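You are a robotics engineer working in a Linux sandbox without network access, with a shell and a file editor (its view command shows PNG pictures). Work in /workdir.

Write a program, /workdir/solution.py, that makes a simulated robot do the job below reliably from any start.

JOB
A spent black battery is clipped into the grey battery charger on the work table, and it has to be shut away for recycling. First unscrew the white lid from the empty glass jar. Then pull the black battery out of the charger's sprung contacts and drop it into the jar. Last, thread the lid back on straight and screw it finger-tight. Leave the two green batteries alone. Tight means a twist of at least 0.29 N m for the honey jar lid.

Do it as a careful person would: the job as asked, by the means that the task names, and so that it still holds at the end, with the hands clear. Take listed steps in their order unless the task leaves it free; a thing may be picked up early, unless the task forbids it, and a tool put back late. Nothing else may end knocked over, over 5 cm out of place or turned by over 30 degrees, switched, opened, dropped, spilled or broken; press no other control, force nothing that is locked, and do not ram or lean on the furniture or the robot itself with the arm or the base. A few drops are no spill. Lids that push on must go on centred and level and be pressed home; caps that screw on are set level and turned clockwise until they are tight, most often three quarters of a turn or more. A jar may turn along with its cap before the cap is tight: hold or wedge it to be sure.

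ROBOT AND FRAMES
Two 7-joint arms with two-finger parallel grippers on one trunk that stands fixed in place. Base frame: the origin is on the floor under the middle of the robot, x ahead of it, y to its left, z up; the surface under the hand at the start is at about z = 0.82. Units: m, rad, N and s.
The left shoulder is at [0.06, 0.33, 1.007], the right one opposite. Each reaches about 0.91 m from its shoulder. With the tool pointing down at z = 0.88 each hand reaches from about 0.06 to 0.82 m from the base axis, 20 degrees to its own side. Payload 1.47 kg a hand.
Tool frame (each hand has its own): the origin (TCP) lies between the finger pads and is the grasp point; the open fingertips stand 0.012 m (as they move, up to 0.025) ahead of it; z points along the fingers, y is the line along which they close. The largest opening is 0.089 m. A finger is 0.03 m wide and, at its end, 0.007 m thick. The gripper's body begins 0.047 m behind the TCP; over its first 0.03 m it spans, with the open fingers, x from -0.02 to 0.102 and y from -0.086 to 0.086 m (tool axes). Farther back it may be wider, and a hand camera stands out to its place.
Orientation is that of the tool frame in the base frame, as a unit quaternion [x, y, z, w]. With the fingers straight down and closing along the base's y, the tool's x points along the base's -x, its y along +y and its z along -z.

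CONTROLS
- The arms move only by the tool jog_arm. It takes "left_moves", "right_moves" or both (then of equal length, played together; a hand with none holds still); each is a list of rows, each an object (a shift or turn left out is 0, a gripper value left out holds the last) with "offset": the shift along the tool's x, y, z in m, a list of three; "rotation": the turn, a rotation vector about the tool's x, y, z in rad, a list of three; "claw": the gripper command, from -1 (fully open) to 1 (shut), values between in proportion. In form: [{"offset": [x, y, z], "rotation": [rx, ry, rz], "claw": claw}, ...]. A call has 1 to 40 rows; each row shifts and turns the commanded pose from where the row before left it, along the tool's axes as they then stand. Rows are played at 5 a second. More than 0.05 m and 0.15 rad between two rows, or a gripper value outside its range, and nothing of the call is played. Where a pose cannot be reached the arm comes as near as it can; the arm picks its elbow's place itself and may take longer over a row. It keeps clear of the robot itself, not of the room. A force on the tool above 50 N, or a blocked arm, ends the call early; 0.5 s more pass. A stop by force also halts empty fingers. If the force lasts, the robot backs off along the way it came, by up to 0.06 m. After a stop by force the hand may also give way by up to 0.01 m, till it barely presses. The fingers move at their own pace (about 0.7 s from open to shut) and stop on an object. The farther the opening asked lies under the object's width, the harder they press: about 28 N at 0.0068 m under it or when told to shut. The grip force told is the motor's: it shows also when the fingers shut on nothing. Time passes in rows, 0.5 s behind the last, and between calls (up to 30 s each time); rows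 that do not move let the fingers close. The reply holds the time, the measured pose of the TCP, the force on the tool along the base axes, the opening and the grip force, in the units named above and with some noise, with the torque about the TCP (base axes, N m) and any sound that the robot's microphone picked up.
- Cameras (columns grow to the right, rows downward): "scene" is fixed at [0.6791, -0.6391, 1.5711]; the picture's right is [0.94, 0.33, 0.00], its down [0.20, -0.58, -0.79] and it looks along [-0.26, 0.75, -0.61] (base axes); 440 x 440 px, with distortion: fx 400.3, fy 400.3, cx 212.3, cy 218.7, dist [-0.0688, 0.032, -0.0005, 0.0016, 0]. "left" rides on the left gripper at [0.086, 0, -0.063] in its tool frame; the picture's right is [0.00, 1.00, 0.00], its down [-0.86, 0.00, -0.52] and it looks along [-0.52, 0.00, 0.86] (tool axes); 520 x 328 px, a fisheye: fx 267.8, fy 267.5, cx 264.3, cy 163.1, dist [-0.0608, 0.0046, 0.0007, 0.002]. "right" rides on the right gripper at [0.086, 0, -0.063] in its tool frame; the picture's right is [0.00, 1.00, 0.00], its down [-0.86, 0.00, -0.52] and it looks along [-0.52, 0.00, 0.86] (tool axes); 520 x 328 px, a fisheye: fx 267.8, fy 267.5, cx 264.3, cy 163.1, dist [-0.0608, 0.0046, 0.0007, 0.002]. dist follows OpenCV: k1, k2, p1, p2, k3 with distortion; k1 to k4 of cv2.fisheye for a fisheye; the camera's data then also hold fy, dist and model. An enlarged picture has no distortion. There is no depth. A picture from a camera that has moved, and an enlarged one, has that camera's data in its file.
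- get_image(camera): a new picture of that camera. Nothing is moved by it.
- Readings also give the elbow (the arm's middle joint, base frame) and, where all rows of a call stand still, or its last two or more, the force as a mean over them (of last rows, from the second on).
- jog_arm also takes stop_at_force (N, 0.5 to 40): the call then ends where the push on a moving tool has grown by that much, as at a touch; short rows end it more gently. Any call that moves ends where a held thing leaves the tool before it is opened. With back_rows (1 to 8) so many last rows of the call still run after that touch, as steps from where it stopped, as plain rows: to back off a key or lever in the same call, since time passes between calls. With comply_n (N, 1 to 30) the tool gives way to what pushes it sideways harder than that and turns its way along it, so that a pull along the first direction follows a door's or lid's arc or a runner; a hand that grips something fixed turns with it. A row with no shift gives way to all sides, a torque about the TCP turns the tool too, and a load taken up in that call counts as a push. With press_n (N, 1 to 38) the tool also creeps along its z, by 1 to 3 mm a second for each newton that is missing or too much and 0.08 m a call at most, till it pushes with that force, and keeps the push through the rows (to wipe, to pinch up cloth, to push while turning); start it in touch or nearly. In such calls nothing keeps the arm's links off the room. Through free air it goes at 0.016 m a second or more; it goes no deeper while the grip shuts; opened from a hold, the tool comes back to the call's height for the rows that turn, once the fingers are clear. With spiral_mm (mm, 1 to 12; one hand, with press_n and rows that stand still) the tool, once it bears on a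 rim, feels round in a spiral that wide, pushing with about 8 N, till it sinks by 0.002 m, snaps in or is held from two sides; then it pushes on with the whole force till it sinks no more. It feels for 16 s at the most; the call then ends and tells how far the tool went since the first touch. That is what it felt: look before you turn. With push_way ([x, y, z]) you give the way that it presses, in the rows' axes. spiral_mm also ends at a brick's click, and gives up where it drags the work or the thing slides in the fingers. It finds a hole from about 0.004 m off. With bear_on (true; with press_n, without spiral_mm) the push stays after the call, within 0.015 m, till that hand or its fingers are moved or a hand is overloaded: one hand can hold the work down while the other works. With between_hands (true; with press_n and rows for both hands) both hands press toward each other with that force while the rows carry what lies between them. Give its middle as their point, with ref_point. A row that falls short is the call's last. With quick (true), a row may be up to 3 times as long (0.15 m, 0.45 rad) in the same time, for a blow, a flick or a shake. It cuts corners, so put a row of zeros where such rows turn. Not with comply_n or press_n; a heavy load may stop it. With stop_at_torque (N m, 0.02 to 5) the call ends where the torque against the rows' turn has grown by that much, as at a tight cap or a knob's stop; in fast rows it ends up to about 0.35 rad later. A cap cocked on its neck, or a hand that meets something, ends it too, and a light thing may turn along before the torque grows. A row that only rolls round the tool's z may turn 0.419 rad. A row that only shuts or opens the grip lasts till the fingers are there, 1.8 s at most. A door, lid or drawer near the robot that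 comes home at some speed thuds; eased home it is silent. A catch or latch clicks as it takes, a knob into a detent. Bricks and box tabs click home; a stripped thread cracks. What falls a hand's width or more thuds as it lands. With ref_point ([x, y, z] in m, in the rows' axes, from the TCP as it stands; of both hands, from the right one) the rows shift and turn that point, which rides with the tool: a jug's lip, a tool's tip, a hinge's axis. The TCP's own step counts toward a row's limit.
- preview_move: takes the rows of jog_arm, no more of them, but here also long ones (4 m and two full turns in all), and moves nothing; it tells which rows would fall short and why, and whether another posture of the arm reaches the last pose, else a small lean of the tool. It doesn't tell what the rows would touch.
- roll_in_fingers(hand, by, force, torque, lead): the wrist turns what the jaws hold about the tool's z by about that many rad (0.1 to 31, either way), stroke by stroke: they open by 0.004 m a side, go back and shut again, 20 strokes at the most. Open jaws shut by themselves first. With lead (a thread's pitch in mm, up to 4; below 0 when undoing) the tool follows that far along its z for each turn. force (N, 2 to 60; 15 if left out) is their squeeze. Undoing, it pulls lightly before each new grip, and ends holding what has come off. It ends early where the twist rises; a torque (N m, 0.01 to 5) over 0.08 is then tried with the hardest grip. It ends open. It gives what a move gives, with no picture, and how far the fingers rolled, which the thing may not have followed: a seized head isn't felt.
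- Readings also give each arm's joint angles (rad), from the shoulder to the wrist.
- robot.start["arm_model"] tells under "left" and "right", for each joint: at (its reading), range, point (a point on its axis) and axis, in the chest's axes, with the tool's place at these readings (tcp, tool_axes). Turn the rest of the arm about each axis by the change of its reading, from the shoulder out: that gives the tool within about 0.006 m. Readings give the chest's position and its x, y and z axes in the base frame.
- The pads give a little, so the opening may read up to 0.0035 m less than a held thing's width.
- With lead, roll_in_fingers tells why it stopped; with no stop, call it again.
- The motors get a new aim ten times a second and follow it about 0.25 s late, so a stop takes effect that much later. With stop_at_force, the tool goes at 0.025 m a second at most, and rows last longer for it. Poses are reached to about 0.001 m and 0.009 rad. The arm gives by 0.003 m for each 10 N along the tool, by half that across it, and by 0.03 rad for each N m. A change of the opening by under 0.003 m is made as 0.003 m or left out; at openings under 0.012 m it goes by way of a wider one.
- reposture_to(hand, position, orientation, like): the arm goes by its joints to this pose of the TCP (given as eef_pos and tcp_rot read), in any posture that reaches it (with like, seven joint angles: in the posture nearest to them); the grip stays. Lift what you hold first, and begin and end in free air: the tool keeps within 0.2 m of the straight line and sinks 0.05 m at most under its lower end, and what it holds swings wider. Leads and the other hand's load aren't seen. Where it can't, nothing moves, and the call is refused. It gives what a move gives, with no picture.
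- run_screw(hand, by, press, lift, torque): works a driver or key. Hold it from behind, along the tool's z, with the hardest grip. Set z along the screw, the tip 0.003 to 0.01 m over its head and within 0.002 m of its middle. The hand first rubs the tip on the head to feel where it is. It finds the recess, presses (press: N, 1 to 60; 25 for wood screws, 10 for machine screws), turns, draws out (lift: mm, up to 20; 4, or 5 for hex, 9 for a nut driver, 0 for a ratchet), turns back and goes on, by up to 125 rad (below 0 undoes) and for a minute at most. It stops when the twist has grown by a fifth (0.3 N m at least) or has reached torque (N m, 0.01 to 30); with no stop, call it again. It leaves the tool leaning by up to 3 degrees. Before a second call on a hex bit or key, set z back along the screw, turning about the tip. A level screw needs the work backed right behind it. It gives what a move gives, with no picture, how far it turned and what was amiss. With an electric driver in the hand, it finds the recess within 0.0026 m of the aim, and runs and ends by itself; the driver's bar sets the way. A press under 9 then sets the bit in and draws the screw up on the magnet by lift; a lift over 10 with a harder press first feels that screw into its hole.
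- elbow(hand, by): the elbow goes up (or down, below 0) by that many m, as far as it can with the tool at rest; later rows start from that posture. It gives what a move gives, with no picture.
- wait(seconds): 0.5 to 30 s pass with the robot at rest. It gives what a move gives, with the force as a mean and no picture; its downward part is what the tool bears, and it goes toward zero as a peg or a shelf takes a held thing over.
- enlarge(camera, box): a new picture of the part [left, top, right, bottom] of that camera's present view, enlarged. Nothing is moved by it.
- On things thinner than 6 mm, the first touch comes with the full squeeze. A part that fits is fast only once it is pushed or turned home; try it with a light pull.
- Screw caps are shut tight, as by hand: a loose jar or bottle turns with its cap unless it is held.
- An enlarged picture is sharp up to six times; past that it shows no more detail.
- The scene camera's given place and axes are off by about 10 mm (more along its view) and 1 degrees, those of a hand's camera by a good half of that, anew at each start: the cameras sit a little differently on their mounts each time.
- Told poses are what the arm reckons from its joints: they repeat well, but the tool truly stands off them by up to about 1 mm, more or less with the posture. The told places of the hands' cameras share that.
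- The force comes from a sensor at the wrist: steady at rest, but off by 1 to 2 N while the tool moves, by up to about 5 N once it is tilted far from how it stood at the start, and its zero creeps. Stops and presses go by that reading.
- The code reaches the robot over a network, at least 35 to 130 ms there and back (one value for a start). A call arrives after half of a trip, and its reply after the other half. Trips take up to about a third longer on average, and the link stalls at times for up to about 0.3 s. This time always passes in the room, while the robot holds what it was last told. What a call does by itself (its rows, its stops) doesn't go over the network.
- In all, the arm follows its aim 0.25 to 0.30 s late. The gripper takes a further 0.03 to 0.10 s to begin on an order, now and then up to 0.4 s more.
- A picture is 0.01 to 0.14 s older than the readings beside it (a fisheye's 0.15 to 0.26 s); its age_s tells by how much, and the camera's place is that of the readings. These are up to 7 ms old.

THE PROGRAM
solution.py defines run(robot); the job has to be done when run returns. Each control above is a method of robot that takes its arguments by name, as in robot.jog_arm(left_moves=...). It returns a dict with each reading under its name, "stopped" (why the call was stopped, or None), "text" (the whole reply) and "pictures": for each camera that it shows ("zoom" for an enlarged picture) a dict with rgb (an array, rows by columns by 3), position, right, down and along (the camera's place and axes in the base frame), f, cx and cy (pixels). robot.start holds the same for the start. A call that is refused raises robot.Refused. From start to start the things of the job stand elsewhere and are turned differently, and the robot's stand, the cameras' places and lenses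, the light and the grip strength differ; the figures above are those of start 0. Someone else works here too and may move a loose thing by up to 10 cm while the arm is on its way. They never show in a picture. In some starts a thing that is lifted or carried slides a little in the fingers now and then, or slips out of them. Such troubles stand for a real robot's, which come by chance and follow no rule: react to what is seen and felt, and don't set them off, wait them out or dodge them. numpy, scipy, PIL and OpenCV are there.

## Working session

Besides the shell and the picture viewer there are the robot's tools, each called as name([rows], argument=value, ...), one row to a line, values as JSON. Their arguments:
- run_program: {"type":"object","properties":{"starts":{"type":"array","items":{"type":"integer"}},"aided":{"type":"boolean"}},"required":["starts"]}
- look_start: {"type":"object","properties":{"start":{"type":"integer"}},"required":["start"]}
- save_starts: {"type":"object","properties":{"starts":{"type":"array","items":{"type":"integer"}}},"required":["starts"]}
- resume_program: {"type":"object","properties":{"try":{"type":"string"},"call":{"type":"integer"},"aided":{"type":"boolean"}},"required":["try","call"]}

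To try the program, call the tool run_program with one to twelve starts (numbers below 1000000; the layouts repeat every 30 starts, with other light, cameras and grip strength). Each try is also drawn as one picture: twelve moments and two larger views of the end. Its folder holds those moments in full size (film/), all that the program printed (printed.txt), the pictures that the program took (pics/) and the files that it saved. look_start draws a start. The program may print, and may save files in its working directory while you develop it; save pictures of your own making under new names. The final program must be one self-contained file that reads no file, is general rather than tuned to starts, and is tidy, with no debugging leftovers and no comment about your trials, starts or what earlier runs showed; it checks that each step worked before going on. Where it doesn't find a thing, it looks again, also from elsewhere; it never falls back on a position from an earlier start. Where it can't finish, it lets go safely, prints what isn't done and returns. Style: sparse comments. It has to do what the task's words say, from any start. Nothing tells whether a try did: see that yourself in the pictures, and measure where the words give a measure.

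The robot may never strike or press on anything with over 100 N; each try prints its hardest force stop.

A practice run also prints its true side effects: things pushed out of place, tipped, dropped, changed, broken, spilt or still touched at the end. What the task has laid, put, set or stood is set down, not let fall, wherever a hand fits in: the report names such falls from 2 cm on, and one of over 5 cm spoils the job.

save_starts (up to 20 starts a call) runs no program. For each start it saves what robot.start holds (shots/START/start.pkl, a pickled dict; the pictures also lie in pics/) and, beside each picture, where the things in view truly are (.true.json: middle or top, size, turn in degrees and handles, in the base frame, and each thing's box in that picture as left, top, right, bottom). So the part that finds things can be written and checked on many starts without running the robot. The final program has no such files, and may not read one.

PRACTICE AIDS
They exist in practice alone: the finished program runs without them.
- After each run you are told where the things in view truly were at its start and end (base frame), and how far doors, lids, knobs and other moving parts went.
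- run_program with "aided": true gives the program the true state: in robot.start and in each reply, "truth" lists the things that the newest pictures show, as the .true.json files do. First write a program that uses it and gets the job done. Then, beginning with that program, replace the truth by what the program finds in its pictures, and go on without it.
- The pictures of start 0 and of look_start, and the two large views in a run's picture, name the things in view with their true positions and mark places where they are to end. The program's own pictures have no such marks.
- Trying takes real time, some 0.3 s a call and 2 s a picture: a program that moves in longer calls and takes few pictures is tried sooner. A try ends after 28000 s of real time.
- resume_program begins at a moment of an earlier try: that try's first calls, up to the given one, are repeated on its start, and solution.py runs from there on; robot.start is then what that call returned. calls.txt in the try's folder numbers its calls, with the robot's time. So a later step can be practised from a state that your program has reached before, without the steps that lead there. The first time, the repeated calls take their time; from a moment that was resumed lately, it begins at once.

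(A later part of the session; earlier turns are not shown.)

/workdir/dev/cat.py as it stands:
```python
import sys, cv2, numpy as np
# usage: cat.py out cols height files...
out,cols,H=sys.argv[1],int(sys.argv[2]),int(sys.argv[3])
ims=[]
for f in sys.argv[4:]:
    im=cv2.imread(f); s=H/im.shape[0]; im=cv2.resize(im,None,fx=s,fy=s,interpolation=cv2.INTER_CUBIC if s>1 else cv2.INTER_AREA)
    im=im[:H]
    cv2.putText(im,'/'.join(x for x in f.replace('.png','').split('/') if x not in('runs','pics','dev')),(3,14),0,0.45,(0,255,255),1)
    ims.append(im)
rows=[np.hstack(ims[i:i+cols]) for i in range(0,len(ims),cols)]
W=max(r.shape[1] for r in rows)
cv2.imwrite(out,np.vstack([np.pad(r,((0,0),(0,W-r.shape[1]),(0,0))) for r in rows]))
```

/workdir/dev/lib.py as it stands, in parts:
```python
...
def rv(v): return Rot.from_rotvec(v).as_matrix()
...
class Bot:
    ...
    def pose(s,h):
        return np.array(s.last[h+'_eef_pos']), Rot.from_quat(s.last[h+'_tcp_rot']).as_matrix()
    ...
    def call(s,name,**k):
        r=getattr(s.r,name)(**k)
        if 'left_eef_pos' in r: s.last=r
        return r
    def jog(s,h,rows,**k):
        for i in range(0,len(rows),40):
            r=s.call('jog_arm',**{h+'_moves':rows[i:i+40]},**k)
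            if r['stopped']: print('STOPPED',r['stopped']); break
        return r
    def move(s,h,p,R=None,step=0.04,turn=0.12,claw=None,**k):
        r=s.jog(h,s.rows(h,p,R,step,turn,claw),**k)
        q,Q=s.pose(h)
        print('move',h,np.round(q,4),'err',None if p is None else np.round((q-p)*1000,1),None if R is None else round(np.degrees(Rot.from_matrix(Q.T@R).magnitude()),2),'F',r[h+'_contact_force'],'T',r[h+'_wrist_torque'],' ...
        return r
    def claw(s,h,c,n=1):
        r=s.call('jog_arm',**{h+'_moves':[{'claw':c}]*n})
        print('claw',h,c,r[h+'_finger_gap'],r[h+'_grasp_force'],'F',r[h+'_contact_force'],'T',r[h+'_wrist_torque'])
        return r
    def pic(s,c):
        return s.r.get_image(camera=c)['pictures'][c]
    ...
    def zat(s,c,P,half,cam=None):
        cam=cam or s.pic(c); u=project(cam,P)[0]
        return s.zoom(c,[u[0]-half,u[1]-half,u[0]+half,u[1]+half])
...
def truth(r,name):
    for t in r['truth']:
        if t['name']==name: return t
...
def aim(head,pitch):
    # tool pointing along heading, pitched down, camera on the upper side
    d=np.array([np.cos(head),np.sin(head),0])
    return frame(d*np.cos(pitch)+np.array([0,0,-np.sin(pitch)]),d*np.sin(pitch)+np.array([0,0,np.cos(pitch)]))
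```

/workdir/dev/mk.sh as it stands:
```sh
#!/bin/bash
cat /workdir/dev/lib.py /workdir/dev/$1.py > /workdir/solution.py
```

View /workdir/dev/v.png

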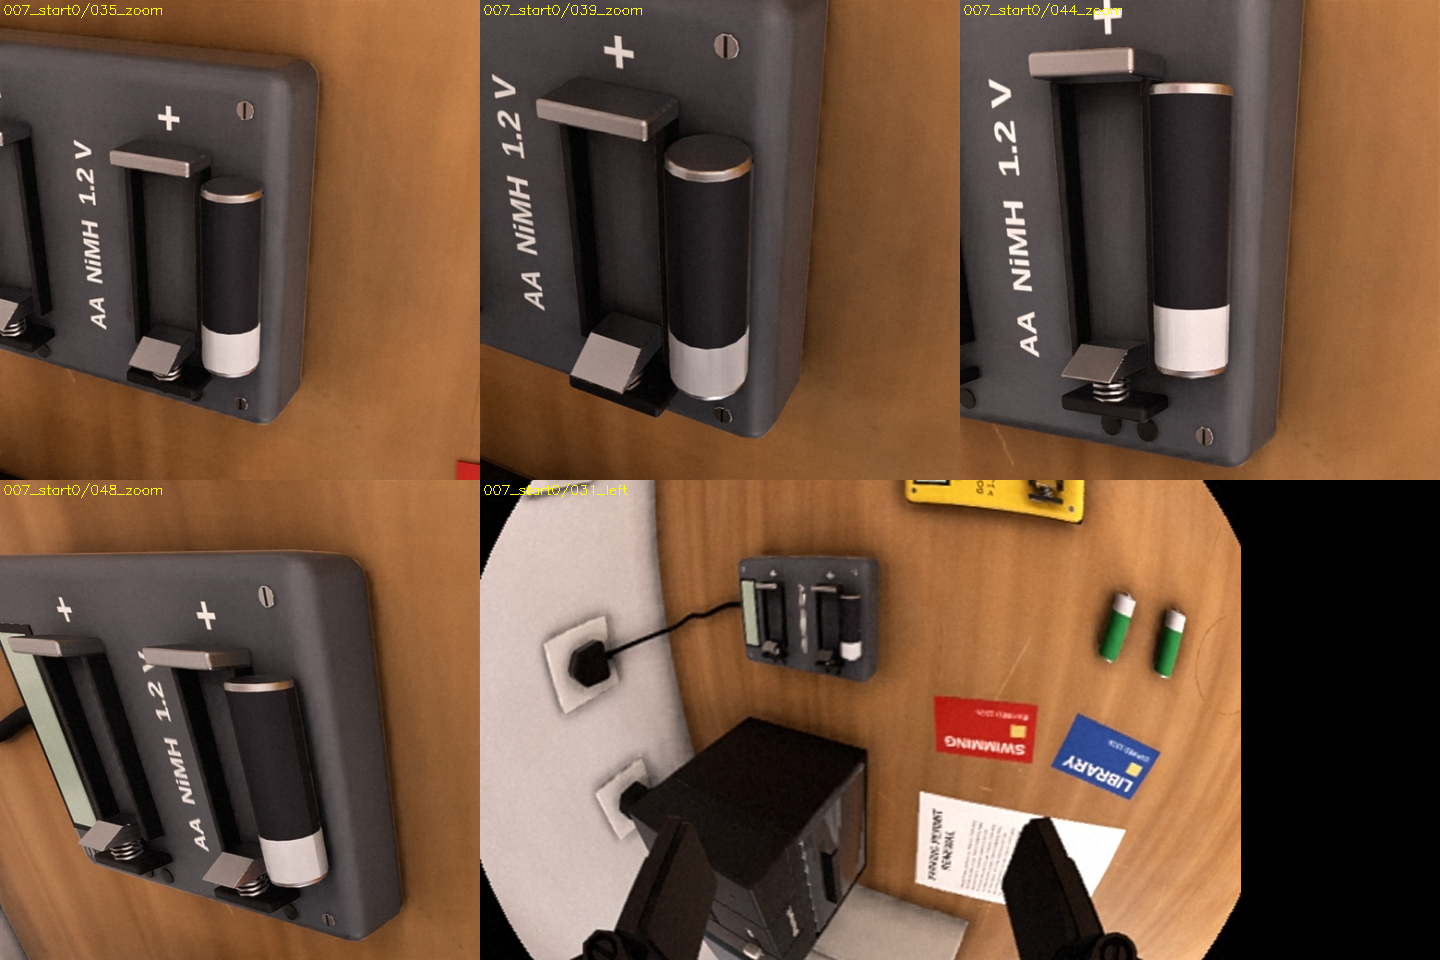

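```bash
cd /workdir; tail -8 runs/006_start0/calls.txt | cut -c1-200
cat > dev/e6.py <<'EOF'
def brief(r,h):
    return (r['stopped'] and r['stopped'][:60],r[h+'_eef_pos'],r[h+'_contact_force'],r[h+'_wrist_torque'],r[h+'_finger_gap'])
def run(robot):
    b=Bot(robot); out={}
    jar=np.array([0.3785,-0.088,0]); bat=np.array([0.765,0.08,0.8533])
    Z=np.array([0,0,1.0])
    head=np.radians(-100); RS=aim(head,np.radians(12)); RD=aim(-np.pi/2,np.pi/2)
    d=np.array([np.cos(head),np.sin(head),0])
    b.move('right',[0.38,-0.36,1.08],RD)
    b.claw('left',-1)
    b.move('left',jar-0.07*d+Z*0.89,RS)
    b.move('left',jar-0.12*d+Z*1.0,RS)
    R=rv([0,-0.35,0])@RD
    b.move('left',[0.62,0.08,1.02],R)
    b.move('left',bat-R[:,2]*0.07,R,claw=0.45)
    b.move('left',bat-R[:,2]*0.035,R)
    b.move('left',bat-R[:,2]*0.035,R)
    b.zat('left',bat,80)
    r=b.jog('left',[{'offset':[0,0,0.001]}]*25,stop_at_force=3)
    p,Q=b.pose('left'); print('touch',brief(r,'left'),R.T@(p-bat))
    b.zat('left',bat,80)
    b.move('left',bat-R[:,2]*(0.0248-0.0035),R)
    p,Q=b.pose('left'); print('at',R.T@(p-bat))
    b.claw('left',1)
    b.zat('left',bat,80)
    for k in range(4):
        r=b.jog('left',[{'offset':(R.T@Z*0.002).tolist()}]*2)
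        print('lift',brief(r,'left'))
    r=b.jog('left',[{'offset':(R.T@Z*0.01).tolist()}]*4)
    print('lift',brief(r,'left'))
    p,Q=b.pose('left')
    b.zat('left',p+Q[:,2]*0.02,80)
    print(truth(b.call('wait',seconds=0.5),'alkaline battery'))
EOF
bash dev/mk.sh e6
```

```text
77 86.7 s jog_arm
78 89.0 s jog_arm
79 89.0 s get_image
80 89.0 s enlarge
81 91.1 s jog_arm
82 91.2 s get_image
83 91.2 s enlarge
84 91.3 s get_image
```

resume_program(try="006_start0", call=81, aided=true)

```text
start 0: the program ran to its end; ended at 120 s after 25 calls; force stops 0; side effects: cell is still touched; picture: runs/008_start0/film.png
truly, at the start (base frame, m): honey jar middle [0.378, -0.088, 0.874], turned 74.0 degrees; alkaline battery middle [0.765, 0.08, 0.853], turned 90.0 degrees; honey jar lid middle [0.378, -0.088, 0.924], turned 74.0 degrees; rechargeable battery middle [0.529, 0.05, 0.827], turned -91.0 degrees; expired library card middle [0.55, 0.16, 0.82], turned -100.0 degrees; rechargeable battery middle [0.574, 0.05, 0.827], turned -98.0 degrees; test bay sprung contact middle [0.635, -0.036, 0.851], slid to -0.0 (shut 0.0, open 0.005); expired pool card middle [0.66, 0.16, 0.82], turned -82.0 degrees
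truly, at the end (base frame, m): honey jar middle [0.379, -0.088, 0.874], turned 75.0 degrees; alkaline battery middle [0.765, 0.081, 0.909], turned 90.0 degrees; front charging bay sprung contact middle [0.787, 0.105, 0.853], slid to -0.0 (shut 0.0, open 0.005); battery charger middle [0.822, 0.081, 0.839], turned -90.0 degrees; back charging bay sprung contact middle [0.842, 0.105, 0.853], slid to -0.0 (shut 0.0, open 0.005); expired pool card middle [0.66, 0.16, 0.82], turned -82.0 degrees; battery tester test button middle [0.675, -0.06, 0.847], slid to -0.0 (shut 0.0, open 0.003); test bay sprung contact middle [0.635, -0.036, 0.851], slid to -0.0 (shut 0.0, open 0.005); battery tester middle [0.67, -0.06, 0.838], turned -90.0 degrees; rechargeable battery middle [0.574, 0.05, 0.827], turned -98.0 degrees; card shredder middle [0.84, 0.3, 0.912], turned -90.0 degrees; shredder bin middle [0.832, 0.3, 0.869], slid to 0.0 (shut 0.0, open 0.1); battery charger cord middle [0.981, 0.099, 0.846]; expired library card middle [0.55, 0.16, 0.82], turned -100.0 degrees; rechargeable battery middle [0.529, 0.05, 0.827], turned -91.0 degrees; card shredder power switch middle [0.79, 0.326, 1.012], slid to 0.0 (shut 0.0, open 0.012)
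truly, parts that move: test bay sprung contact slides from 0 (shut) to 5 (open) mm: -0 at the start, -0 to -0 on the way, -0 at the end; card shredder power switch slides from 0 (shut) to 12 (open) mm: 0 at the start, 0 to 0 on the way, 0 at the end; battery tester test button slides from 0 (shut) to 3 (open) mm: -0 at the start, -0 to -0 on the way, -0 at the end; front charging bay sprung contact slides from 0 (shut) to 5 (open) mm: -0 at the start, -0 to -0 on the way, -0 at the end; back charging bay sprung contact slides from 0 (shut) to 5 (open) mm: -0 at the start, -0 to -0 on the way, -0 at the end; shredder bin slides from 0 (shut) to 100 (open) mm: 0 at the start, 0 to 0 on the way, 0 at the end; sharpener shavings drawer slides from 0 (shut) to 45 (open) mm: -0 at the start, -0 to -0 on the way, -0 at the end
move right [ 0.3801 -0.3601  1.0807] err [ 0.1 -0.1  0.7] 0.16 F [-0.3, 0.2, 0.3] T [-0.04, -0.04, 0.0] q [-0.312, -0.541, 0.161, 2.206, 0.084, 1.47, 1.389]
claw left -1 0.0889 0.2 F [0.2, 0.5, 0.1] T [-0.01, 0.01, 0.0]
move left [ 0.3903 -0.0189  0.8902] err [-0.4  0.2  0.2] 0.2 F [0.3, 0.3, 0.5] T [0.07, 0.0, -0.04] q [1.232, 0.436, -0.937, 2.403, 1.78, 1.618, -2.621]
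move left [0.3998 0.0301 0.9996] err [ 0.5 -0.1 -0.4] 0.21 F [-0.1, 0.4, 0.4] T [0.04, 0.0, 0.03] q [1.337, -0.068, -1.127, 2.421, 1.412, 1.353, -2.372]
move left [0.62   0.0803 1.0211] err [0.  0.3 1.1] 0.48 F [0.1, 0.1, 0.4] T [-0.02, 0.01, 0.01] q [1.281, 0.356, -0.944, 1.705, 0.178, 0.902, -1.239]
move left [0.7401 0.0782 0.9188] err [-0.9 -1.8 -0.3] 0.12 F [0.0, 0.3, 0.1] T [-0.04, 0.01, 0.0] q [0.838, 0.829, -0.703, 1.264, 0.473, 0.888, -1.417]
move left [0.7544 0.0816 0.8871] err [1.4 1.6 0.9] 0.12 F [0.1, 0.4, 0.1] T [-0.03, 0.01, -0.01] q [0.787, 0.901, -0.663, 1.218, 0.49, 0.852, -1.426]
move left [0.7529 0.0791 0.8853] err [-0.1 -0.9 -0.9] 0.36 F [-0.1, -0.1, 0.2] T [0.01, 0.0, 0.01] q [0.791, 0.894, -0.658, 1.234, 0.496, 0.836, -1.428]
STOPPED stopped in row 24 (left hand): the force on the tool changed by as much as was asked; the commanded pose now lies on the row's line, as far along as the tool got
touch ('stopped in row 24 (left hand): the force on the tool changed', [0.76, 0.0789, 0.8653], [0.3, 0.0, 0.6], [0.0, 0.0, -0.02], 0.025) [ 0.0011      0.00058209 -0.01298696]
move left [0.7568 0.0809 0.873 ] err [-0.9  0.9 -0.3] 0.12 F [0.1, 0.3, 0.1] T [-0.03, 0.03, -0.01] q [0.771, 0.922, -0.642, 1.213, 0.487, 0.829, -1.422]
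at [-0.0009      0.00094777 -0.0213174 ]
claw left 1 0.0144 28.2 F [0.1, 0.1, 0.7] T [-0.02, 0.03, -0.01]
lift (None, [0.7569, 0.0812, 0.8767], [-0.2, 0.2, 0.0], [-0.02, 0.0, 0.0], 0.0144)
lift (None, [0.757, 0.0805, 0.881], [0.1, 0.4, -0.1], [-0.05, 0.03, -0.02], 0.0144)
lift (None, [0.757, 0.0807, 0.8853], [0.0, 0.5, -0.2], [-0.07, 0.0, -0.03], 0.0144)
lift (None, [0.7567, 0.0808, 0.8897], [0.2, 0.1, -0.2], [-0.01, 0.03, 0.0], 0.0144)
lift (None, [0.7576, 0.0812, 0.9296], [0.0, 0.3, -0.4], [-0.03, -0.01, 0.0], 0.0144)
{'name': 'alkaline battery', 'centre': [0.765, 0.081, 0.909], 'size': [0.05, 0.014, 0.015], 'yaw': 90.0, 'tilt': 7, 'foot_top_z': [0.901, 0.917]}
```

```bash
cd /workdir; ls runs/008_start0/pics | grep zoom.png; python3 dev/cat.py dev/v.png 4 400 $(ls runs/008_start0/pics/*zoom.png | tail -4); tail -3 runs/008_start0/calls.txt
```

```text
111_zoom.png
115_zoom.png
119_zoom.png
127_zoom.png
104 119.0 s get_image
105 119.0 s enlarge
106 120.1 s wait
```

View /workdir/dev/v.png

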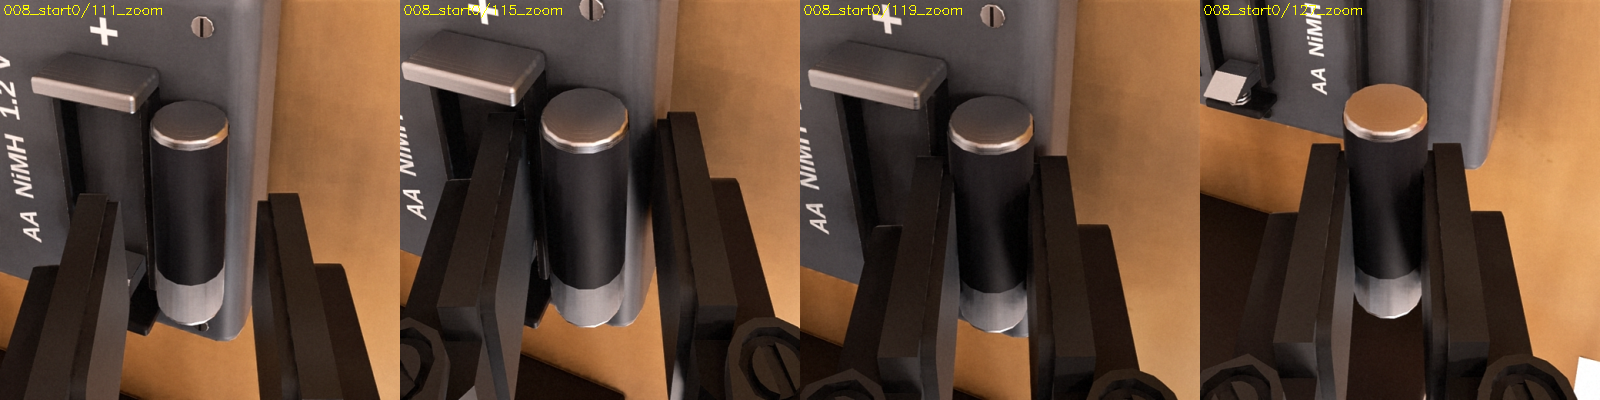

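```bash
cd /workdir; cat > dev/e7.py <<'EOF'
def brief(r,h):
    return (r['stopped'] and r['stopped'][:90],r[h+'_eef_pos'],r[h+'_contact_force'],r[h+'_wrist_torque'],r[h+'_finger_gap'])
def tl(r,n='honey jar lid'):
    t=truth(r,n); return t and (t['centre'],t['yaw'],t['tilt'])
def run(robot):
    b=Bot(robot); out={}
    jar=np.array([0.3785,-0.088,0]); bat=np.array([0.765,0.08,0.8533]); lid=np.array([0.3485,-0.228,0])
    Z=np.array([0,0,1.0])
    head=np.radians(-100); RS=aim(head,np.radians(12)); RD=aim(head,np.pi/2)
    d=np.array([np.cos(head),np.sin(head),0])
    R=rv([0,-0.35,0])@aim(-np.pi/2,np.pi/2)
    b.move('left',[0.62,0.08,0.97],R)
    b.move('left',jar-0.12*d+Z*0.98,RS)
    low=np.array([-0.025,0,0.0213])
    b.move('left',jar+Z*0.95-RS@low,RS)
    b.pic('left')
    b.move('left',jar+Z*0.924-RS@low,RS,step=0.01)
    out['pre']=b.zat('left',jar+Z*0.925,110)
    r=b.claw('left',0.2); print(r['text'][-300:])
    r=b.call('wait',seconds=1); print(tl(r,'alkaline battery'),tl(r,'honey jar'))
    out['post']=b.zat('left',jar+Z*0.90,110)
    b.move('left',jar-0.09*d+Z*0.96,RS,claw=-1)
    b.move('left',jar-0.09*d+Z*0.89,RS)
    b.pic('left')
    b.move('left',jar-0.008*d+Z*0.882,RS,step=0.02)
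    b.claw('left',1)
    b.move('right',jar+Z*1.0,RD)
    out['in']=(b.zat('right',jar+Z*0.89,100),b.pose('right'))
    b.move('right',jar-0.06*d+Z*1.05,RD)
    out['in2']=(b.zat('right',jar+Z*0.89,80),b.pose('right'))
    b.move('right',lid+Z*1.0,RD)
    b.move('right',lid+Z*0.87,RD,claw=-0.7)
    b.move('right',lid+Z*0.8435,RD,step=0.01)
    b.claw('right',1)
    b.move('right',lid+Z*0.96,RD)
    b.move('right',jar+Z*0.96,RD)
    r=b.move('right',jar+Z*0.955,RD); print(tl(r),tl(r,'honey jar'))
    pickle.dump(out,open('e7.pkl','wb'))
EOF
bash dev/mk.sh e7
```

```text
(no output)
```

resume_program(try="008_start0", call=106, aided=true)

```text
start 0: the program ran to its end; ended at 151 s after 29 calls; force stops 0; side effects: preserve is still touched; preserve/cap is still touched; picture: runs/009_start0/film.png
truly, at the start (base frame, m): honey jar middle [0.378, -0.088, 0.874], turned 74.0 degrees; alkaline battery middle [0.765, 0.08, 0.853], turned 90.0 degrees; honey jar lid middle [0.378, -0.088, 0.924], turned 74.0 degrees; rechargeable battery middle [0.529, 0.05, 0.827], turned -91.0 degrees; expired library card middle [0.55, 0.16, 0.82], turned -100.0 degrees; rechargeable battery middle [0.574, 0.05, 0.827], turned -98.0 degrees; test bay sprung contact middle [0.635, -0.036, 0.851], slid to -0.0 (shut 0.0, open 0.005); expired pool card middle [0.66, 0.16, 0.82], turned -82.0 degrees
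truly, at the end (base frame, m): honey jar middle [0.38, -0.089, 0.874], turned 75.0 degrees; alkaline battery middle [0.391, -0.09, 0.831], turned -91.0 degrees; honey jar lid middle [0.378, -0.087, 0.939], turned 0.0 degrees; rechargeable battery middle [0.529, 0.05, 0.827], turned -91.0 degrees; rechargeable battery middle [0.574, 0.05, 0.827], turned -98.0 degrees; test bay sprung contact middle [0.635, -0.036, 0.851], slid to -0.0 (shut 0.0, open 0.005); coloured pencil middle [0.633, -0.17, 0.824], turned 179.0 degrees; coloured pencil middle [0.633, -0.21, 0.824], turned 179.0 degrees; battery tester middle [0.67, -0.06, 0.838], turned -90.0 degrees; battery tester test button middle [0.675, -0.06, 0.847], slid to -0.0 (shut 0.0, open 0.003); expired library card middle [0.55, 0.16, 0.82], turned -100.0 degrees; coloured pencil middle [0.633, -0.25, 0.824], turned 178.0 degrees; mobile phone middle [0.63, -0.35, 0.824], turned -100.0 degrees; expired pool card middle [0.66, 0.16, 0.82], turned -82.0 degrees; coin middle [0.572, -0.47, 0.821], turned -173.0 degrees; front charging bay sprung contact middle [0.787, 0.105, 0.853], slid to -0.0 (shut 0.0, open 0.005)
truly, parts that move: test bay sprung contact slides from 0 (shut) to 5 (open) mm: -0 at the start, -0 to -0 on the way, -0 at the end; battery tester test button slides from 0 (shut) to 3 (open) mm: -0 at the start, -0 to -0 on the way, -0 at the end; front charging bay sprung contact slides from 0 (shut) to 5 (open) mm: -0 at the start, -0 to -0 on the way, -0 at the end; back charging bay sprung contact slides from 0 (shut) to 5 (open) mm: -0 at the start, -0 to -0 on the way, -0 at the end; card shredder power switch slides from 0 (shut) to 12 (open) mm: 0 at the start, 0 to 0 on the way, 0 at the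 end; shredder bin slides from 0 (shut) to 100 (open) mm: 0 at the start, 0 to 0 on the way, 0 at the end; sharpener shavings drawer slides from 0 (shut) to 45 (open) mm: -0 at the start, -0 to -0 on the way, -0 at the end
13 -0.0724  0.9531] err [0.1 0.2 0.2] 0.13 F [0.2, 0.2, -0.3] T [0.0, 0.01, -0.01] q [1.084, 0.155, -0.611, 2.37, 1.738, 1.29, -2.475]
claw left 0.2 0.0351 0.0 F [0.2, 0.0, -0.2] T [-0.02, 0.02, -0.02]
force: 0.0
right_joint angles: [-0.312, -0.541, 0.162, 2.206, 0.082, 1.47, 1.393]
right_elbow: [-0.0391, -0.2891, 1.2848]
left joints allow a turn about the tool's z of: [0.524, -5.411]
chest position: [-0.0002, -0.0, 1.007]
chest axes: [[1.0, 0.0, 0.0], [0.0, 1.0, 0.0], [0.0, 0.0, 1.0]]
heard: thud
([0.39, -0.089, 0.831], -92.0, 99) ([0.379, -0.088, 0.874], 75.0, 0)
move left [3.936e-01 3.000e-04 9.601e-01] err [-0.5 -0.3  0.1] 0.1 F [0.5, 0.1, 0.2] T [0.04, 0.01, -0.06] q [0.965, 0.087, -0.693, 2.423, 1.555, 1.389, -2.475]
move left [3.949e-01 8.000e-04 8.894e-01] err [ 0.8  0.2 -0.6] 0.58 F [0.2, 0.3, -0.1] T [-0.01, 0.02, -0.01] q [0.939, 0.351, -0.688, 2.396, 1.669, 1.541, -2.651]
move left [ 0.3799 -0.08    0.8817] err [ 0.   0.1 -0.3] 0.27 F [0.1, 0.2, 0.1] T [0.02, 0.01, 0.0] q [1.035, 0.38, -0.557, 2.339, 1.852, 1.4, -2.623]
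claw left 1 0.069 27.7 F [0.0, 0.2, 0.0] T [-0.01, -0.01, -0.02]
move right [ 0.3785 -0.0867  1.0007] err [0.  1.3 0.7] 0.34 F [-1.0, 0.5, -0.2] T [-0.06, -0.15, 0.0] q [-0.202, -0.358, 0.757, 2.199, 0.255, 1.218, 2.175]
move right [ 0.3889 -0.0307  1.0501] err [-0.  -1.8  0.1] 0.41 F [-0.7, -0.5, -0.2] T [0.07, -0.1, -0.01] q [-0.225, -0.195, 0.876, 1.932, 0.162, 1.337, 2.347]
move right [ 0.3487 -0.2272  1.0006] err [0.2 0.8 0.6] 0.45 F [-0.7, 0.5, 0.2] T [-0.08, -0.09, 0.0] q [-0.195, -0.66, 0.428, 2.47, 0.271, 1.295, 1.827]
move right [ 0.3477 -0.2284  0.8699] err [-0.8 -0.4 -0.1] 0.32 F [-0.7, 0.2, 0.1] T [-0.04, -0.1, 0.0] q [-0.19, -0.485, 0.546, 2.738, 0.328, 0.859, 1.826]
move right [ 0.3486 -0.2281  0.8434] err [ 0.1 -0.1 -0.1] 0.16 F [-0.9, -0.1, 0.3] T [0.01, -0.12, 0.0] q [-0.202, -0.407, 0.578, 2.772, 0.326, 0.745, 1.836]
claw right 1 0.0589 27.5 F [-0.8, 0.2, 0.3] T [-0.03, -0.11, 0.0]
move right [ 0.3481 -0.2285  0.9595] err [-0.4 -0.5 -0.5] 0.24 F [-0.5, 0.2, -0.3] T [-0.03, -0.07, 0.0] q [-0.187, -0.637, 0.454, 2.571, 0.291, 1.173, 1.815]
move right [ 0.3786 -0.0894  0.9602] err [ 0.1 -1.4  0.2] 0.59 F [-0.7, 0.4, 0.2] T [-0.07, -0.1, 0.0] q [-0.199, -0.332, 0.78, 2.299, 0.258, 1.089, 2.185]
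move right [ 0.3781 -0.0874  0.9552] err [-0.4  0.6  0.2] 0.24 F [-0.5, 0.2, 0.3] T [-0.04, -0.08, 0.0] q [-0.201, -0.312, 0.791, 2.299, 0.25, 1.082, 2.189]
([0.378, -0.087, 0.939], 0.0, 0) ([0.38, -0.089, 0.874], 75.0, 0)
```

```bash
cd /workdir; ls runs/009_start0/pics | grep png | tr '\n' ' '; python3 dev/cat.py dev/v.png 3 440 $(ls runs/009_start0/pics/*zoom.png | tail -4) $(ls runs/009_start0/pics/*left.png | tail -2); tail -3 runs/009_start0/calls.txt
```

```text
135_left.png 137_left.png 138_zoom.png 141_left.png 142_zoom.png 146_left.png 150_right.png 151_zoom.png 153_right.png 154_zoom.png 133 147.5 s jog_arm
134 149.8 s jog_arm
135 151.4 s jog_arm
```

View /workdir/dev/v.png

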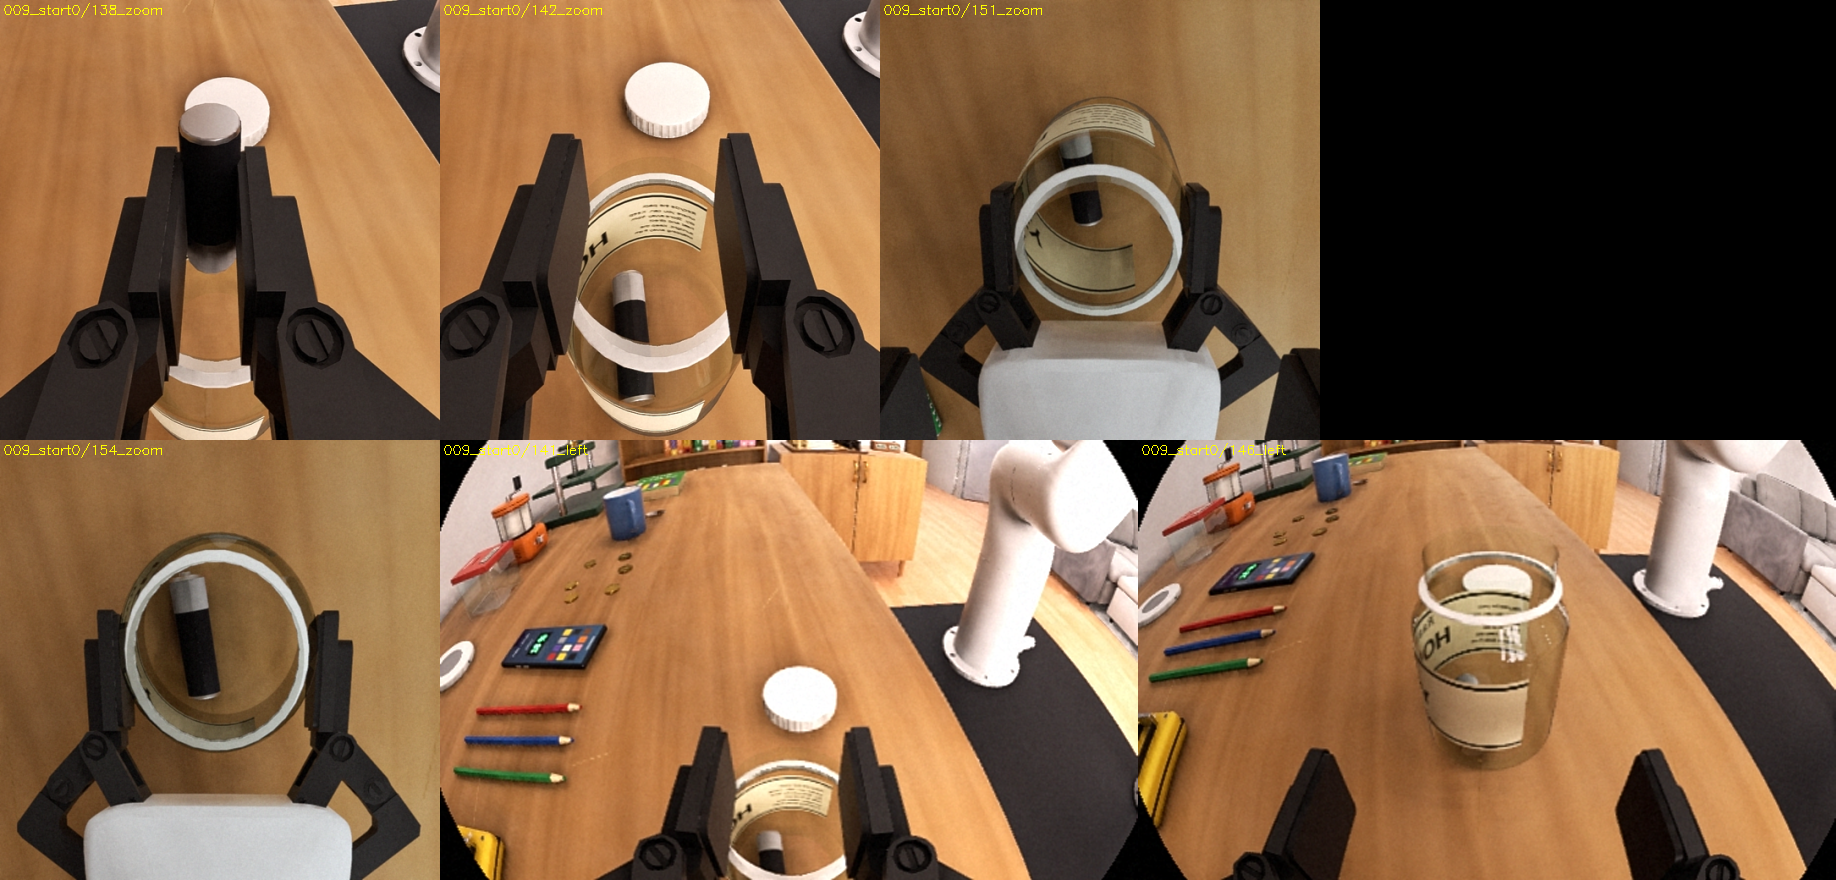

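```bash
cd /workdir; cat > dev/e8.py <<'EOF'
def brief(r,h):
    return (r['stopped'] and r['stopped'][:70],r[h+'_eef_pos'],r[h+'_contact_force'],r[h+'_wrist_torque'],r[h+'_finger_gap'])
def tl(r,n='honey jar lid'):
    t=truth(r,n); return t and (t['centre'],t['yaw'],t['tilt'])
def run(robot):
    b=Bot(robot); out={}
    jar=np.array([0.3797,-0.089,0])
    Z=np.array([0,0,1.0])
    head=np.radians(-100); RD=aim(head,np.pi/2); S=0.55
    b.move('right',jar+Z*0.955,RD@rv([0,0,-S]))
    b.move('right',jar+Z*0.952,RD@rv([0,0,-S]))
    r=b.jog('right',[{'offset':[0,0,0.001]}]*14,stop_at_force=3)
    print('touch',brief(r,'right'),tl(r)); print(r['text'][-250:]); print([k for k in r])
    for k in range(8):
        r=b.jog('right',[{'rotation':[0,0,2*S/12]}]*12,press_n=4,stop_at_torque=0.25)
        print(k,brief(r,'right'),tl(r),tl(r,'honey jar'),r['left_wrist_torque'], r['text'][r['text'].find('chest axes')+65:])
        if r['stopped']: break
        p,Q=b.pose('right')
        b.claw('right',-0.6)
        b.move('right',jar+Z*p[2],RD@rv([0,0,-S]),turn=0.14)
        b.claw('right',1)
    for k in range(5):
        r=b.jog('right',[{'rotation':[0,0,0.02]},{},{}])
        print(' more',brief(r,'right'),tl(r),tl(r,'honey jar'),r['left_wrist_torque'])
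        if abs(r['right_wrist_torque'][2])>0.45: break
    r=b.claw('right',-0.6)
    print(tl(r))
    b.move('right',jar+Z*1.0,RD)
    b.claw('left',-1)
    b.jog('left',[{'offset':[0,0,-0.03]}]*3)
EOF
bash dev/mk.sh e8
```

```text
(no output)
```

resume_program(try="009_start0", call=135, aided=true)

```text
start 0: the program ran to its end; ended at 202 s after 29 calls; force stops 0; side effects: none; picture: runs/010_start0/film.png
truly, at the start (base frame, m): honey jar middle [0.378, -0.088, 0.874], turned 74.0 degrees; alkaline battery middle [0.765, 0.08, 0.853], turned 90.0 degrees; honey jar lid middle [0.378, -0.088, 0.924], turned 74.0 degrees; rechargeable battery middle [0.529, 0.05, 0.827], turned -91.0 degrees; expired library card middle [0.55, 0.16, 0.82], turned -100.0 degrees; rechargeable battery middle [0.574, 0.05, 0.827], turned -98.0 degrees; test bay sprung contact middle [0.635, -0.036, 0.851], slid to -0.0 (shut 0.0, open 0.005); expired pool card middle [0.66, 0.16, 0.82], turned -82.0 degrees
truly, at the end (base frame, m): honey jar middle [0.379, -0.088, 0.874], turned 74.0 degrees; alkaline battery middle [0.391, -0.089, 0.831], turned -92.0 degrees; honey jar lid middle [0.379, -0.088, 0.924], turned 133.0 degrees; rechargeable battery middle [0.529, 0.05, 0.827], turned -91.0 degrees; rechargeable battery middle [0.574, 0.05, 0.827], turned -98.0 degrees; expired library card middle [0.55, 0.16, 0.82], turned -100.0 degrees; test bay sprung contact middle [0.635, -0.036, 0.851], slid to -0.0 (shut 0.0, open 0.005); battery tester middle [0.67, -0.06, 0.838], turned -90.0 degrees; battery tester test button middle [0.675, -0.06, 0.847], slid to -0.0 (shut 0.0, open 0.003); coloured pencil middle [0.633, -0.17, 0.824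], turned 179.0 degrees; expired pool card middle [0.66, 0.16, 0.82], turned -82.0 degrees; coloured pencil middle [0.633, -0.21, 0.824], turned 179.0 degrees; coloured pencil middle [0.633, -0.25, 0.824], turned 178.0 degrees; permit form middle [0.6, 0.31, 0.82], its own corners [[0.49, 0.377, 0.82], [0.5, 0.229, 0.82], [0.71, 0.244, 0.82], [0.699, 0.391, 0.82]], 100% lying open; mobile phone middle [0.63, -0.35, 0.824], turned -100.0 degrees; front charging bay sprung contact middle [0.787, 0.105, 0.853], slid to -0.0 (shut 0.0, open 0.005)
truly, parts that move: test bay sprung contact slides from 0 (shut) to 5 (open) mm: -0 at the start, -0 to -0 on the way, -0 at the end; front charging bay sprung contact slides from 0 (shut) to 5 (open) mm: -0 at the start, -0 to -0 on the way, -0 at the end; back charging bay sprung contact slides from 0 (shut) to 5 (open) mm: -0 at the start, -0 to -0 on the way, -0 at the end; battery tester test button slides from 0 (shut) to 3 (open) mm: -0 at the start, -0 to -0 on the way, -0 at the end; shredder bin slides from 0 (shut) to 100 (open) mm: 0 at the start, 0 to 0 on the way, 0 at the end; card shredder power switch slides from 0 (shut) to 12 (open) mm: 0 at the start, 0 to 0 on the way, 0 at the end
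0, 0) ([0.38, -0.088, 0.874], 75.0, 0) [-0.05, 0.02, -0.09] 1.0]]
claw right -0.6 0.0718 0.0 F [-0.7, 0.2, 0.3] T [-0.03, -0.1, 0.0]
move right [ 0.3792 -0.0891  0.9386] err [-0.5 -0.1 -0.6] 0.3 F [-0.6, 0.2, 0.1] T [-0.04, -0.09, 0.0] q [-0.063, -0.253, 0.672, 2.332, 0.185, 1.019, 1.695]
claw right 1 0.0597 27.7 F [0.3, 0.5, 0.3] T [-0.02, -0.11, -0.01]
3 (None, [0.3799, -0.0888, 0.9384], [0.9, -0.1, 4.4], [-0.16, 0.02, 0.23], 0.0597) ([0.379, -0.089, 0.924], 141.0, 0) ([0.379, -0.089, 0.874], 75.0, 0) [0.09, -0.17, -0.28] 1.0]]
claw right -0.6 0.0718 0.1 F [-0.6, 0.4, 0.3] T [-0.08, -0.08, 0.0]
move right [ 0.3788 -0.0891  0.9354] err [-0.9 -0.1 -3. ] 0.55 F [-0.6, 0.0, -0.2] T [0.0, -0.08, 0.0] q [-0.052, -0.246, 0.665, 2.337, 0.178, 1.012, 1.705]
claw right 1 0.0589 27.6 F [0.5, -0.4, 3.1] T [0.16, -0.42, -0.02]
STOPPED stopped in row 3 (right hand): the torque grew by the amount asked; the commanded pose is now the measured one
4 ('stopped in row 3 (right hand): the torque grew by the amount asked; th', [0.3794, -0.0886, 0.9368], [1.8, 1.1, 0.6], [-0.03, -0.1, -0.32], 0.0589) ([0.379, -0.088, 0.924], 137.0, 0) ([0.379, -0.088, 0.874], 75.0, 0) [0.03, -0.06, 0.25] topped in row 3 (right hand): the torque grew by the amount asked; the commanded pose is now the measured one
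 more (None, [0.3792, -0.0886, 0.9368], [0.2, 0.1, 0.2], [-0.02, -0.03, 0.02], 0.0589) ([0.379, -0.088, 0.924], 137.0, 0) ([0.379, -0.088, 0.874], 74.0, 0) [0.01, -0.03, -0.08]
 more (None, [0.379, -0.0885, 0.9368], [-1.1, -0.7, 0.2], [0.02, -0.1, 0.27], 0.0589) ([0.379, -0.088, 0.924], 136.0, 0) ([0.379, -0.088, 0.874], 74.0, 0) [-0.01, 0.06, -0.31]
 more (None, [0.379, -0.0884, 0.9368], [-1.2, -1.3, 0.7], [0.17, -0.18, 0.26], 0.0589) ([0.379, -0.088, 0.924], 135.0, 0) ([0.379, -0.088, 0.874], 74.0, 0) [-0.26, 0.18, -0.38]
 more (None, [0.3794, -0.0884, 0.9367], [0.0, 1.2, 0.0], [-0.14, 0.04, 0.33], 0.0589) ([0.379, -0.088, 0.924], 134.0, 0) ([0.379, -0.088, 0.874], 74.0, 0) [0.14, -0.18, -0.35]
 more (None, [0.3793, -0.0887, 0.9367], [-0.8, 1.4, 1.1], [-0.27, 0.0, 0.38], 0.0589) ([0.379, -0.088, 0.924], 133.0, 0) ([0.379, -0.088, 0.874], 74.0, 0) [0.11, -0.11, -0.33]
claw right -0.6 0.071 0.0 F [-0.6, 0.3, 0.4] T [-0.06, -0.09, 0.0]
([0.379, -0.088, 0.924], 133.0, 0)
move right [ 0.3799 -0.089   1.0004] err [0.2 0.  0.4] 0.12 F [-0.8, 0.4, 0.3] T [-0.06, -0.11, 0.0] q [-0.122, -0.333, 0.684, 2.201, 0.22, 1.211, 2.201]
claw left -1 0.0889 0.0 F [0.3, -0.4, 0.0] T [0.02, 0.02, -0.05]
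```

```bash
cd /workdir; cut -c1-330 runs/010_start0/printed.txt | head -32; tail -32 runs/010_start0/calls.txt | tr '\n' ';'
```

```text
move right [ 0.3801 -0.0888  0.9547] err [ 0.4  0.2 -0.3] 0.4 F [-0.5, 0.7, -0.2] T [-0.1, -0.07, 0.0] q [-0.112, -0.283, 0.705, 2.297, 0.211, 1.075, 1.67]
move right [ 0.38   -0.0894  0.9534] err [ 0.3 -0.4  1.4] 0.42 F [-0.8, 0.2, -0.1] T [-0.04, -0.11, -0.01] q [-0.11, -0.281, 0.703, 2.302, 0.213, 1.068, 1.662]
STOPPED stopped in row 13 (right hand): the force on the tool changed by as much as was asked; the commanded pose now lies on the row's line, as far along as the tool got
touch ('stopped in row 13 (right hand): the force on the tool changed by as mu', [0.3803, -0.089, 0.9429], [-0.8, -0.4, 1.1], [-0.06, -0.03, 0.0], 0.0589) ([0.38, -0.088, 0.927], 31.0, 0)
 [-0.0002, -0.0, 1.007]
chest axes: [[1.0, 0.0, 0.0], [0.0, 1.0, 0.0], [0.0, 0.0, 1.0]]
stopped in row 13 (right hand): the force on the tool changed by as much as was asked; the commanded pose now lies on the row's line, as far along as the tool got
['stopped', 'text', 'time', 'left_eef_pos', 'left_tcp_rot', 'left_contact_force', 'left_wrist_torque', 'left_finger_gap', 'left_grasp_force', 'left_joint angles', 'left_elbow', 'right_eef_pos', 'right_tcp_rot', 'right_contact_force', 'right_wrist_torque', 'right_finger_gap', 'right_grasp_force', 'right_joint angles', 'right_elbo
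0 (None, [0.38, -0.0889, 0.9426], [0.0, 0.3, 2.9], [-0.03, -0.04, 0.03], 0.0589) ([0.38, -0.088, 0.926], -31.0, 0) ([0.38, -0.088, 0.874], 75.0, 0) [-0.18, -0.03, -0.04] 1.0]]
claw right -0.6 0.071 0.0 F [-0.5, 0.4, 0.1] T [-0.07, -0.07, 0.0]
move right [ 0.3795 -0.0891  0.9411] err [-0.2 -0.1 -1.5] 0.28 F [-0.8, 0.2, 0.3] T [-0.04, -0.1, -0.01] q [-0.093, -0.267, 0.698, 2.332, 0.202, 1.023, 1.681]
claw right 1 0.0597 28.2 F [0.1, -0.1, 0.2] T [0.0, -0.04, -0.01]
1 (None, [0.38, -0.0889, 0.9409], [0.6, 0.4, 3.4], [-0.04, -0.12, 0.03], 0.0597) ([0.379, -0.088, 0.926], -94.0, 0) ([0.379, -0.088, 0.874], 75.0, 0) [-0.08, -0.03, -0.06] 1.0]]
claw right -0.6 0.0718 0.0 F [-0.6, 0.4, 0.1] T [-0.07, -0.08, -0.01]
move right [ 0.3797 -0.0898  0.939 ] err [ 0.  -0.8 -1.9] 0.2 F [-0.2, 0.2, 0.4] T [-0.04, -0.02, 0.0] q [-0.08, -0.258, 0.686, 2.332, 0.192, 1.021, 1.686]
claw right 1 0.0585 27.8 F [-0.7, 0.0, 2.8] T [-0.07, -0.04, 0.0]
2 (None, [0.3802, -0.0893, 0.9392], [-1.6, -0.3, 3.1], [-0.03, -0.06, 0.06], 0.0585) ([0.38, -0.088, 0.925], -157.0, 0) ([0.38, -0.088, 0.874], 75.0, 0) [-0.05, 0.02, -0.09] 1.0]]
claw right -0.6 0.0718 0.0 F [-0.7, 0.2, 0.3] T [-0.03, -0.1, 0.0]
move right [ 0.3792 -0.0891  0.9386] err [-0.5 -0.1 -0.6] 0.3 F [-0.6, 0.2, 0.1] T [-0.04, -0.09, 0.0] q [-0.063, -0.253, 0.672, 2.332, 0.185, 1.019, 1.695]
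claw right 1 0.0597 27.7 F [0.3, 0.5, 0.3] T [-0.02, -0.11, -0.01]
3 (None, [0.3799, -0.0888, 0.9384], [0.9, -0.1, 4.4], [-0.16, 0.02, 0.23], 0.0597) ([0.379, -0.089, 0.924], 141.0, 0) ([0.379, -0.089, 0.874], 75.0, 0) [0.09, -0.17, -0.28] 1.0]]
claw right -0.6 0.0718 0.1 F [-0.6, 0.4, 0.3] T [-0.08, -0.08, 0.0]
move right [ 0.3788 -0.0891  0.9354] err [-0.9 -0.1 -3. ] 0.55 F [-0.6, 0.0, -0.2] T [0.0, -0.08, 0.0] q [-0.052, -0.246, 0.665, 2.337, 0.178, 1.012, 1.705]
claw right 1 0.0589 27.6 F [0.5, -0.4, 3.1] T [0.16, -0.42, -0.02]
STOPPED stopped in row 3 (right hand): the torque grew by the amount asked; the commanded pose is now the measured one
4 ('stopped in row 3 (right hand): the torque grew by the amount asked; th', [0.3794, -0.0886, 0.9368], [1.8, 1.1, 0.6], [-0.03, -0.1, -0.32], 0.0589) ([0.379, -0.088, 0.924], 137.0, 0) ([0.379, -0.088, 0.874], 75.0, 0) [0.03, -0.06, 0.25] topped in row 3 (right hand): the torque grew by the amount asked; the commanded pose is n
 more (None, [0.3792, -0.0886, 0.9368], [0.2, 0.1, 0.2], [-0.02, -0.03, 0.02], 0.0589) ([0.379, -0.088, 0.924], 137.0, 0) ([0.379, -0.088, 0.874], 74.0, 0) [0.01, -0.03, -0.08]
 more (None, [0.379, -0.0885, 0.9368], [-1.1, -0.7, 0.2], [0.02, -0.1, 0.27], 0.0589) ([0.379, -0.088, 0.924], 136.0, 0) ([0.379, -0.088, 0.874], 74.0, 0) [-0.01, 0.06, -0.31]
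 more (None, [0.379, -0.0884, 0.9368], [-1.2, -1.3, 0.7], [0.17, -0.18, 0.26], 0.0589) ([0.379, -0.088, 0.924], 135.0, 0) ([0.379, -0.088, 0.874], 74.0, 0) [-0.26, 0.18, -0.38]
 more (None, [0.3794, -0.0884, 0.9367], [0.0, 1.2, 0.0], [-0.14, 0.04, 0.33], 0.0589) ([0.379, -0.088, 0.924], 134.0, 0) ([0.379, -0.088, 0.874], 74.0, 0) [0.14, -0.18, -0.35]
 more (None, [0.3793, -0.0887, 0.9367], [-0.8, 1.4, 1.1], [-0.27, 0.0, 0.38], 0.0589) ([0.379, -0.088, 0.924], 133.0, 0) ([0.379, -0.088, 0.874], 74.0, 0) [0.11, -0.11, -0.33]
claw right -0.6 0.071 0.0 F [-0.6, 0.3, 0.4] T [-0.06, -0.09, 0.0]
133 147.5 s jog_arm;134 149.8 s jog_arm;135 151.4 s jog_arm;136 153.0 s jog_arm;137 153.8 s jog_arm;138 157.0 s jog_arm;139 160.0 s jog_arm;140 161.4 s jog_arm;141 163.7 s jog_arm;142 165.4 s jog_arm;143 168.4 s jog_arm;144 169.8 s jog_arm;145 172.1 s jog_arm;146 173.8 s jog_arm;147 176.9 s jog_arm;148 177.9 s jog_arm;149 180.1 s jog_arm;150 181.7 s jog_arm;151 184.7 s jog_arm;152 186.2 s jog_arm;153 188.4 s jog_arm;154 190.2 s jog_arm;155 191.2 s jog_arm;156 192.4 s jog_arm;157 193.6 s jog_arm;158 194.9 s jog_arm;159 196.1 s jog_arm;160 197.4 s jog_arm;161 198.4 s jog_arm;162 199.8 s jog_arm;163 200.8 s jog_arm;164 202.0 s jog_arm;
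```

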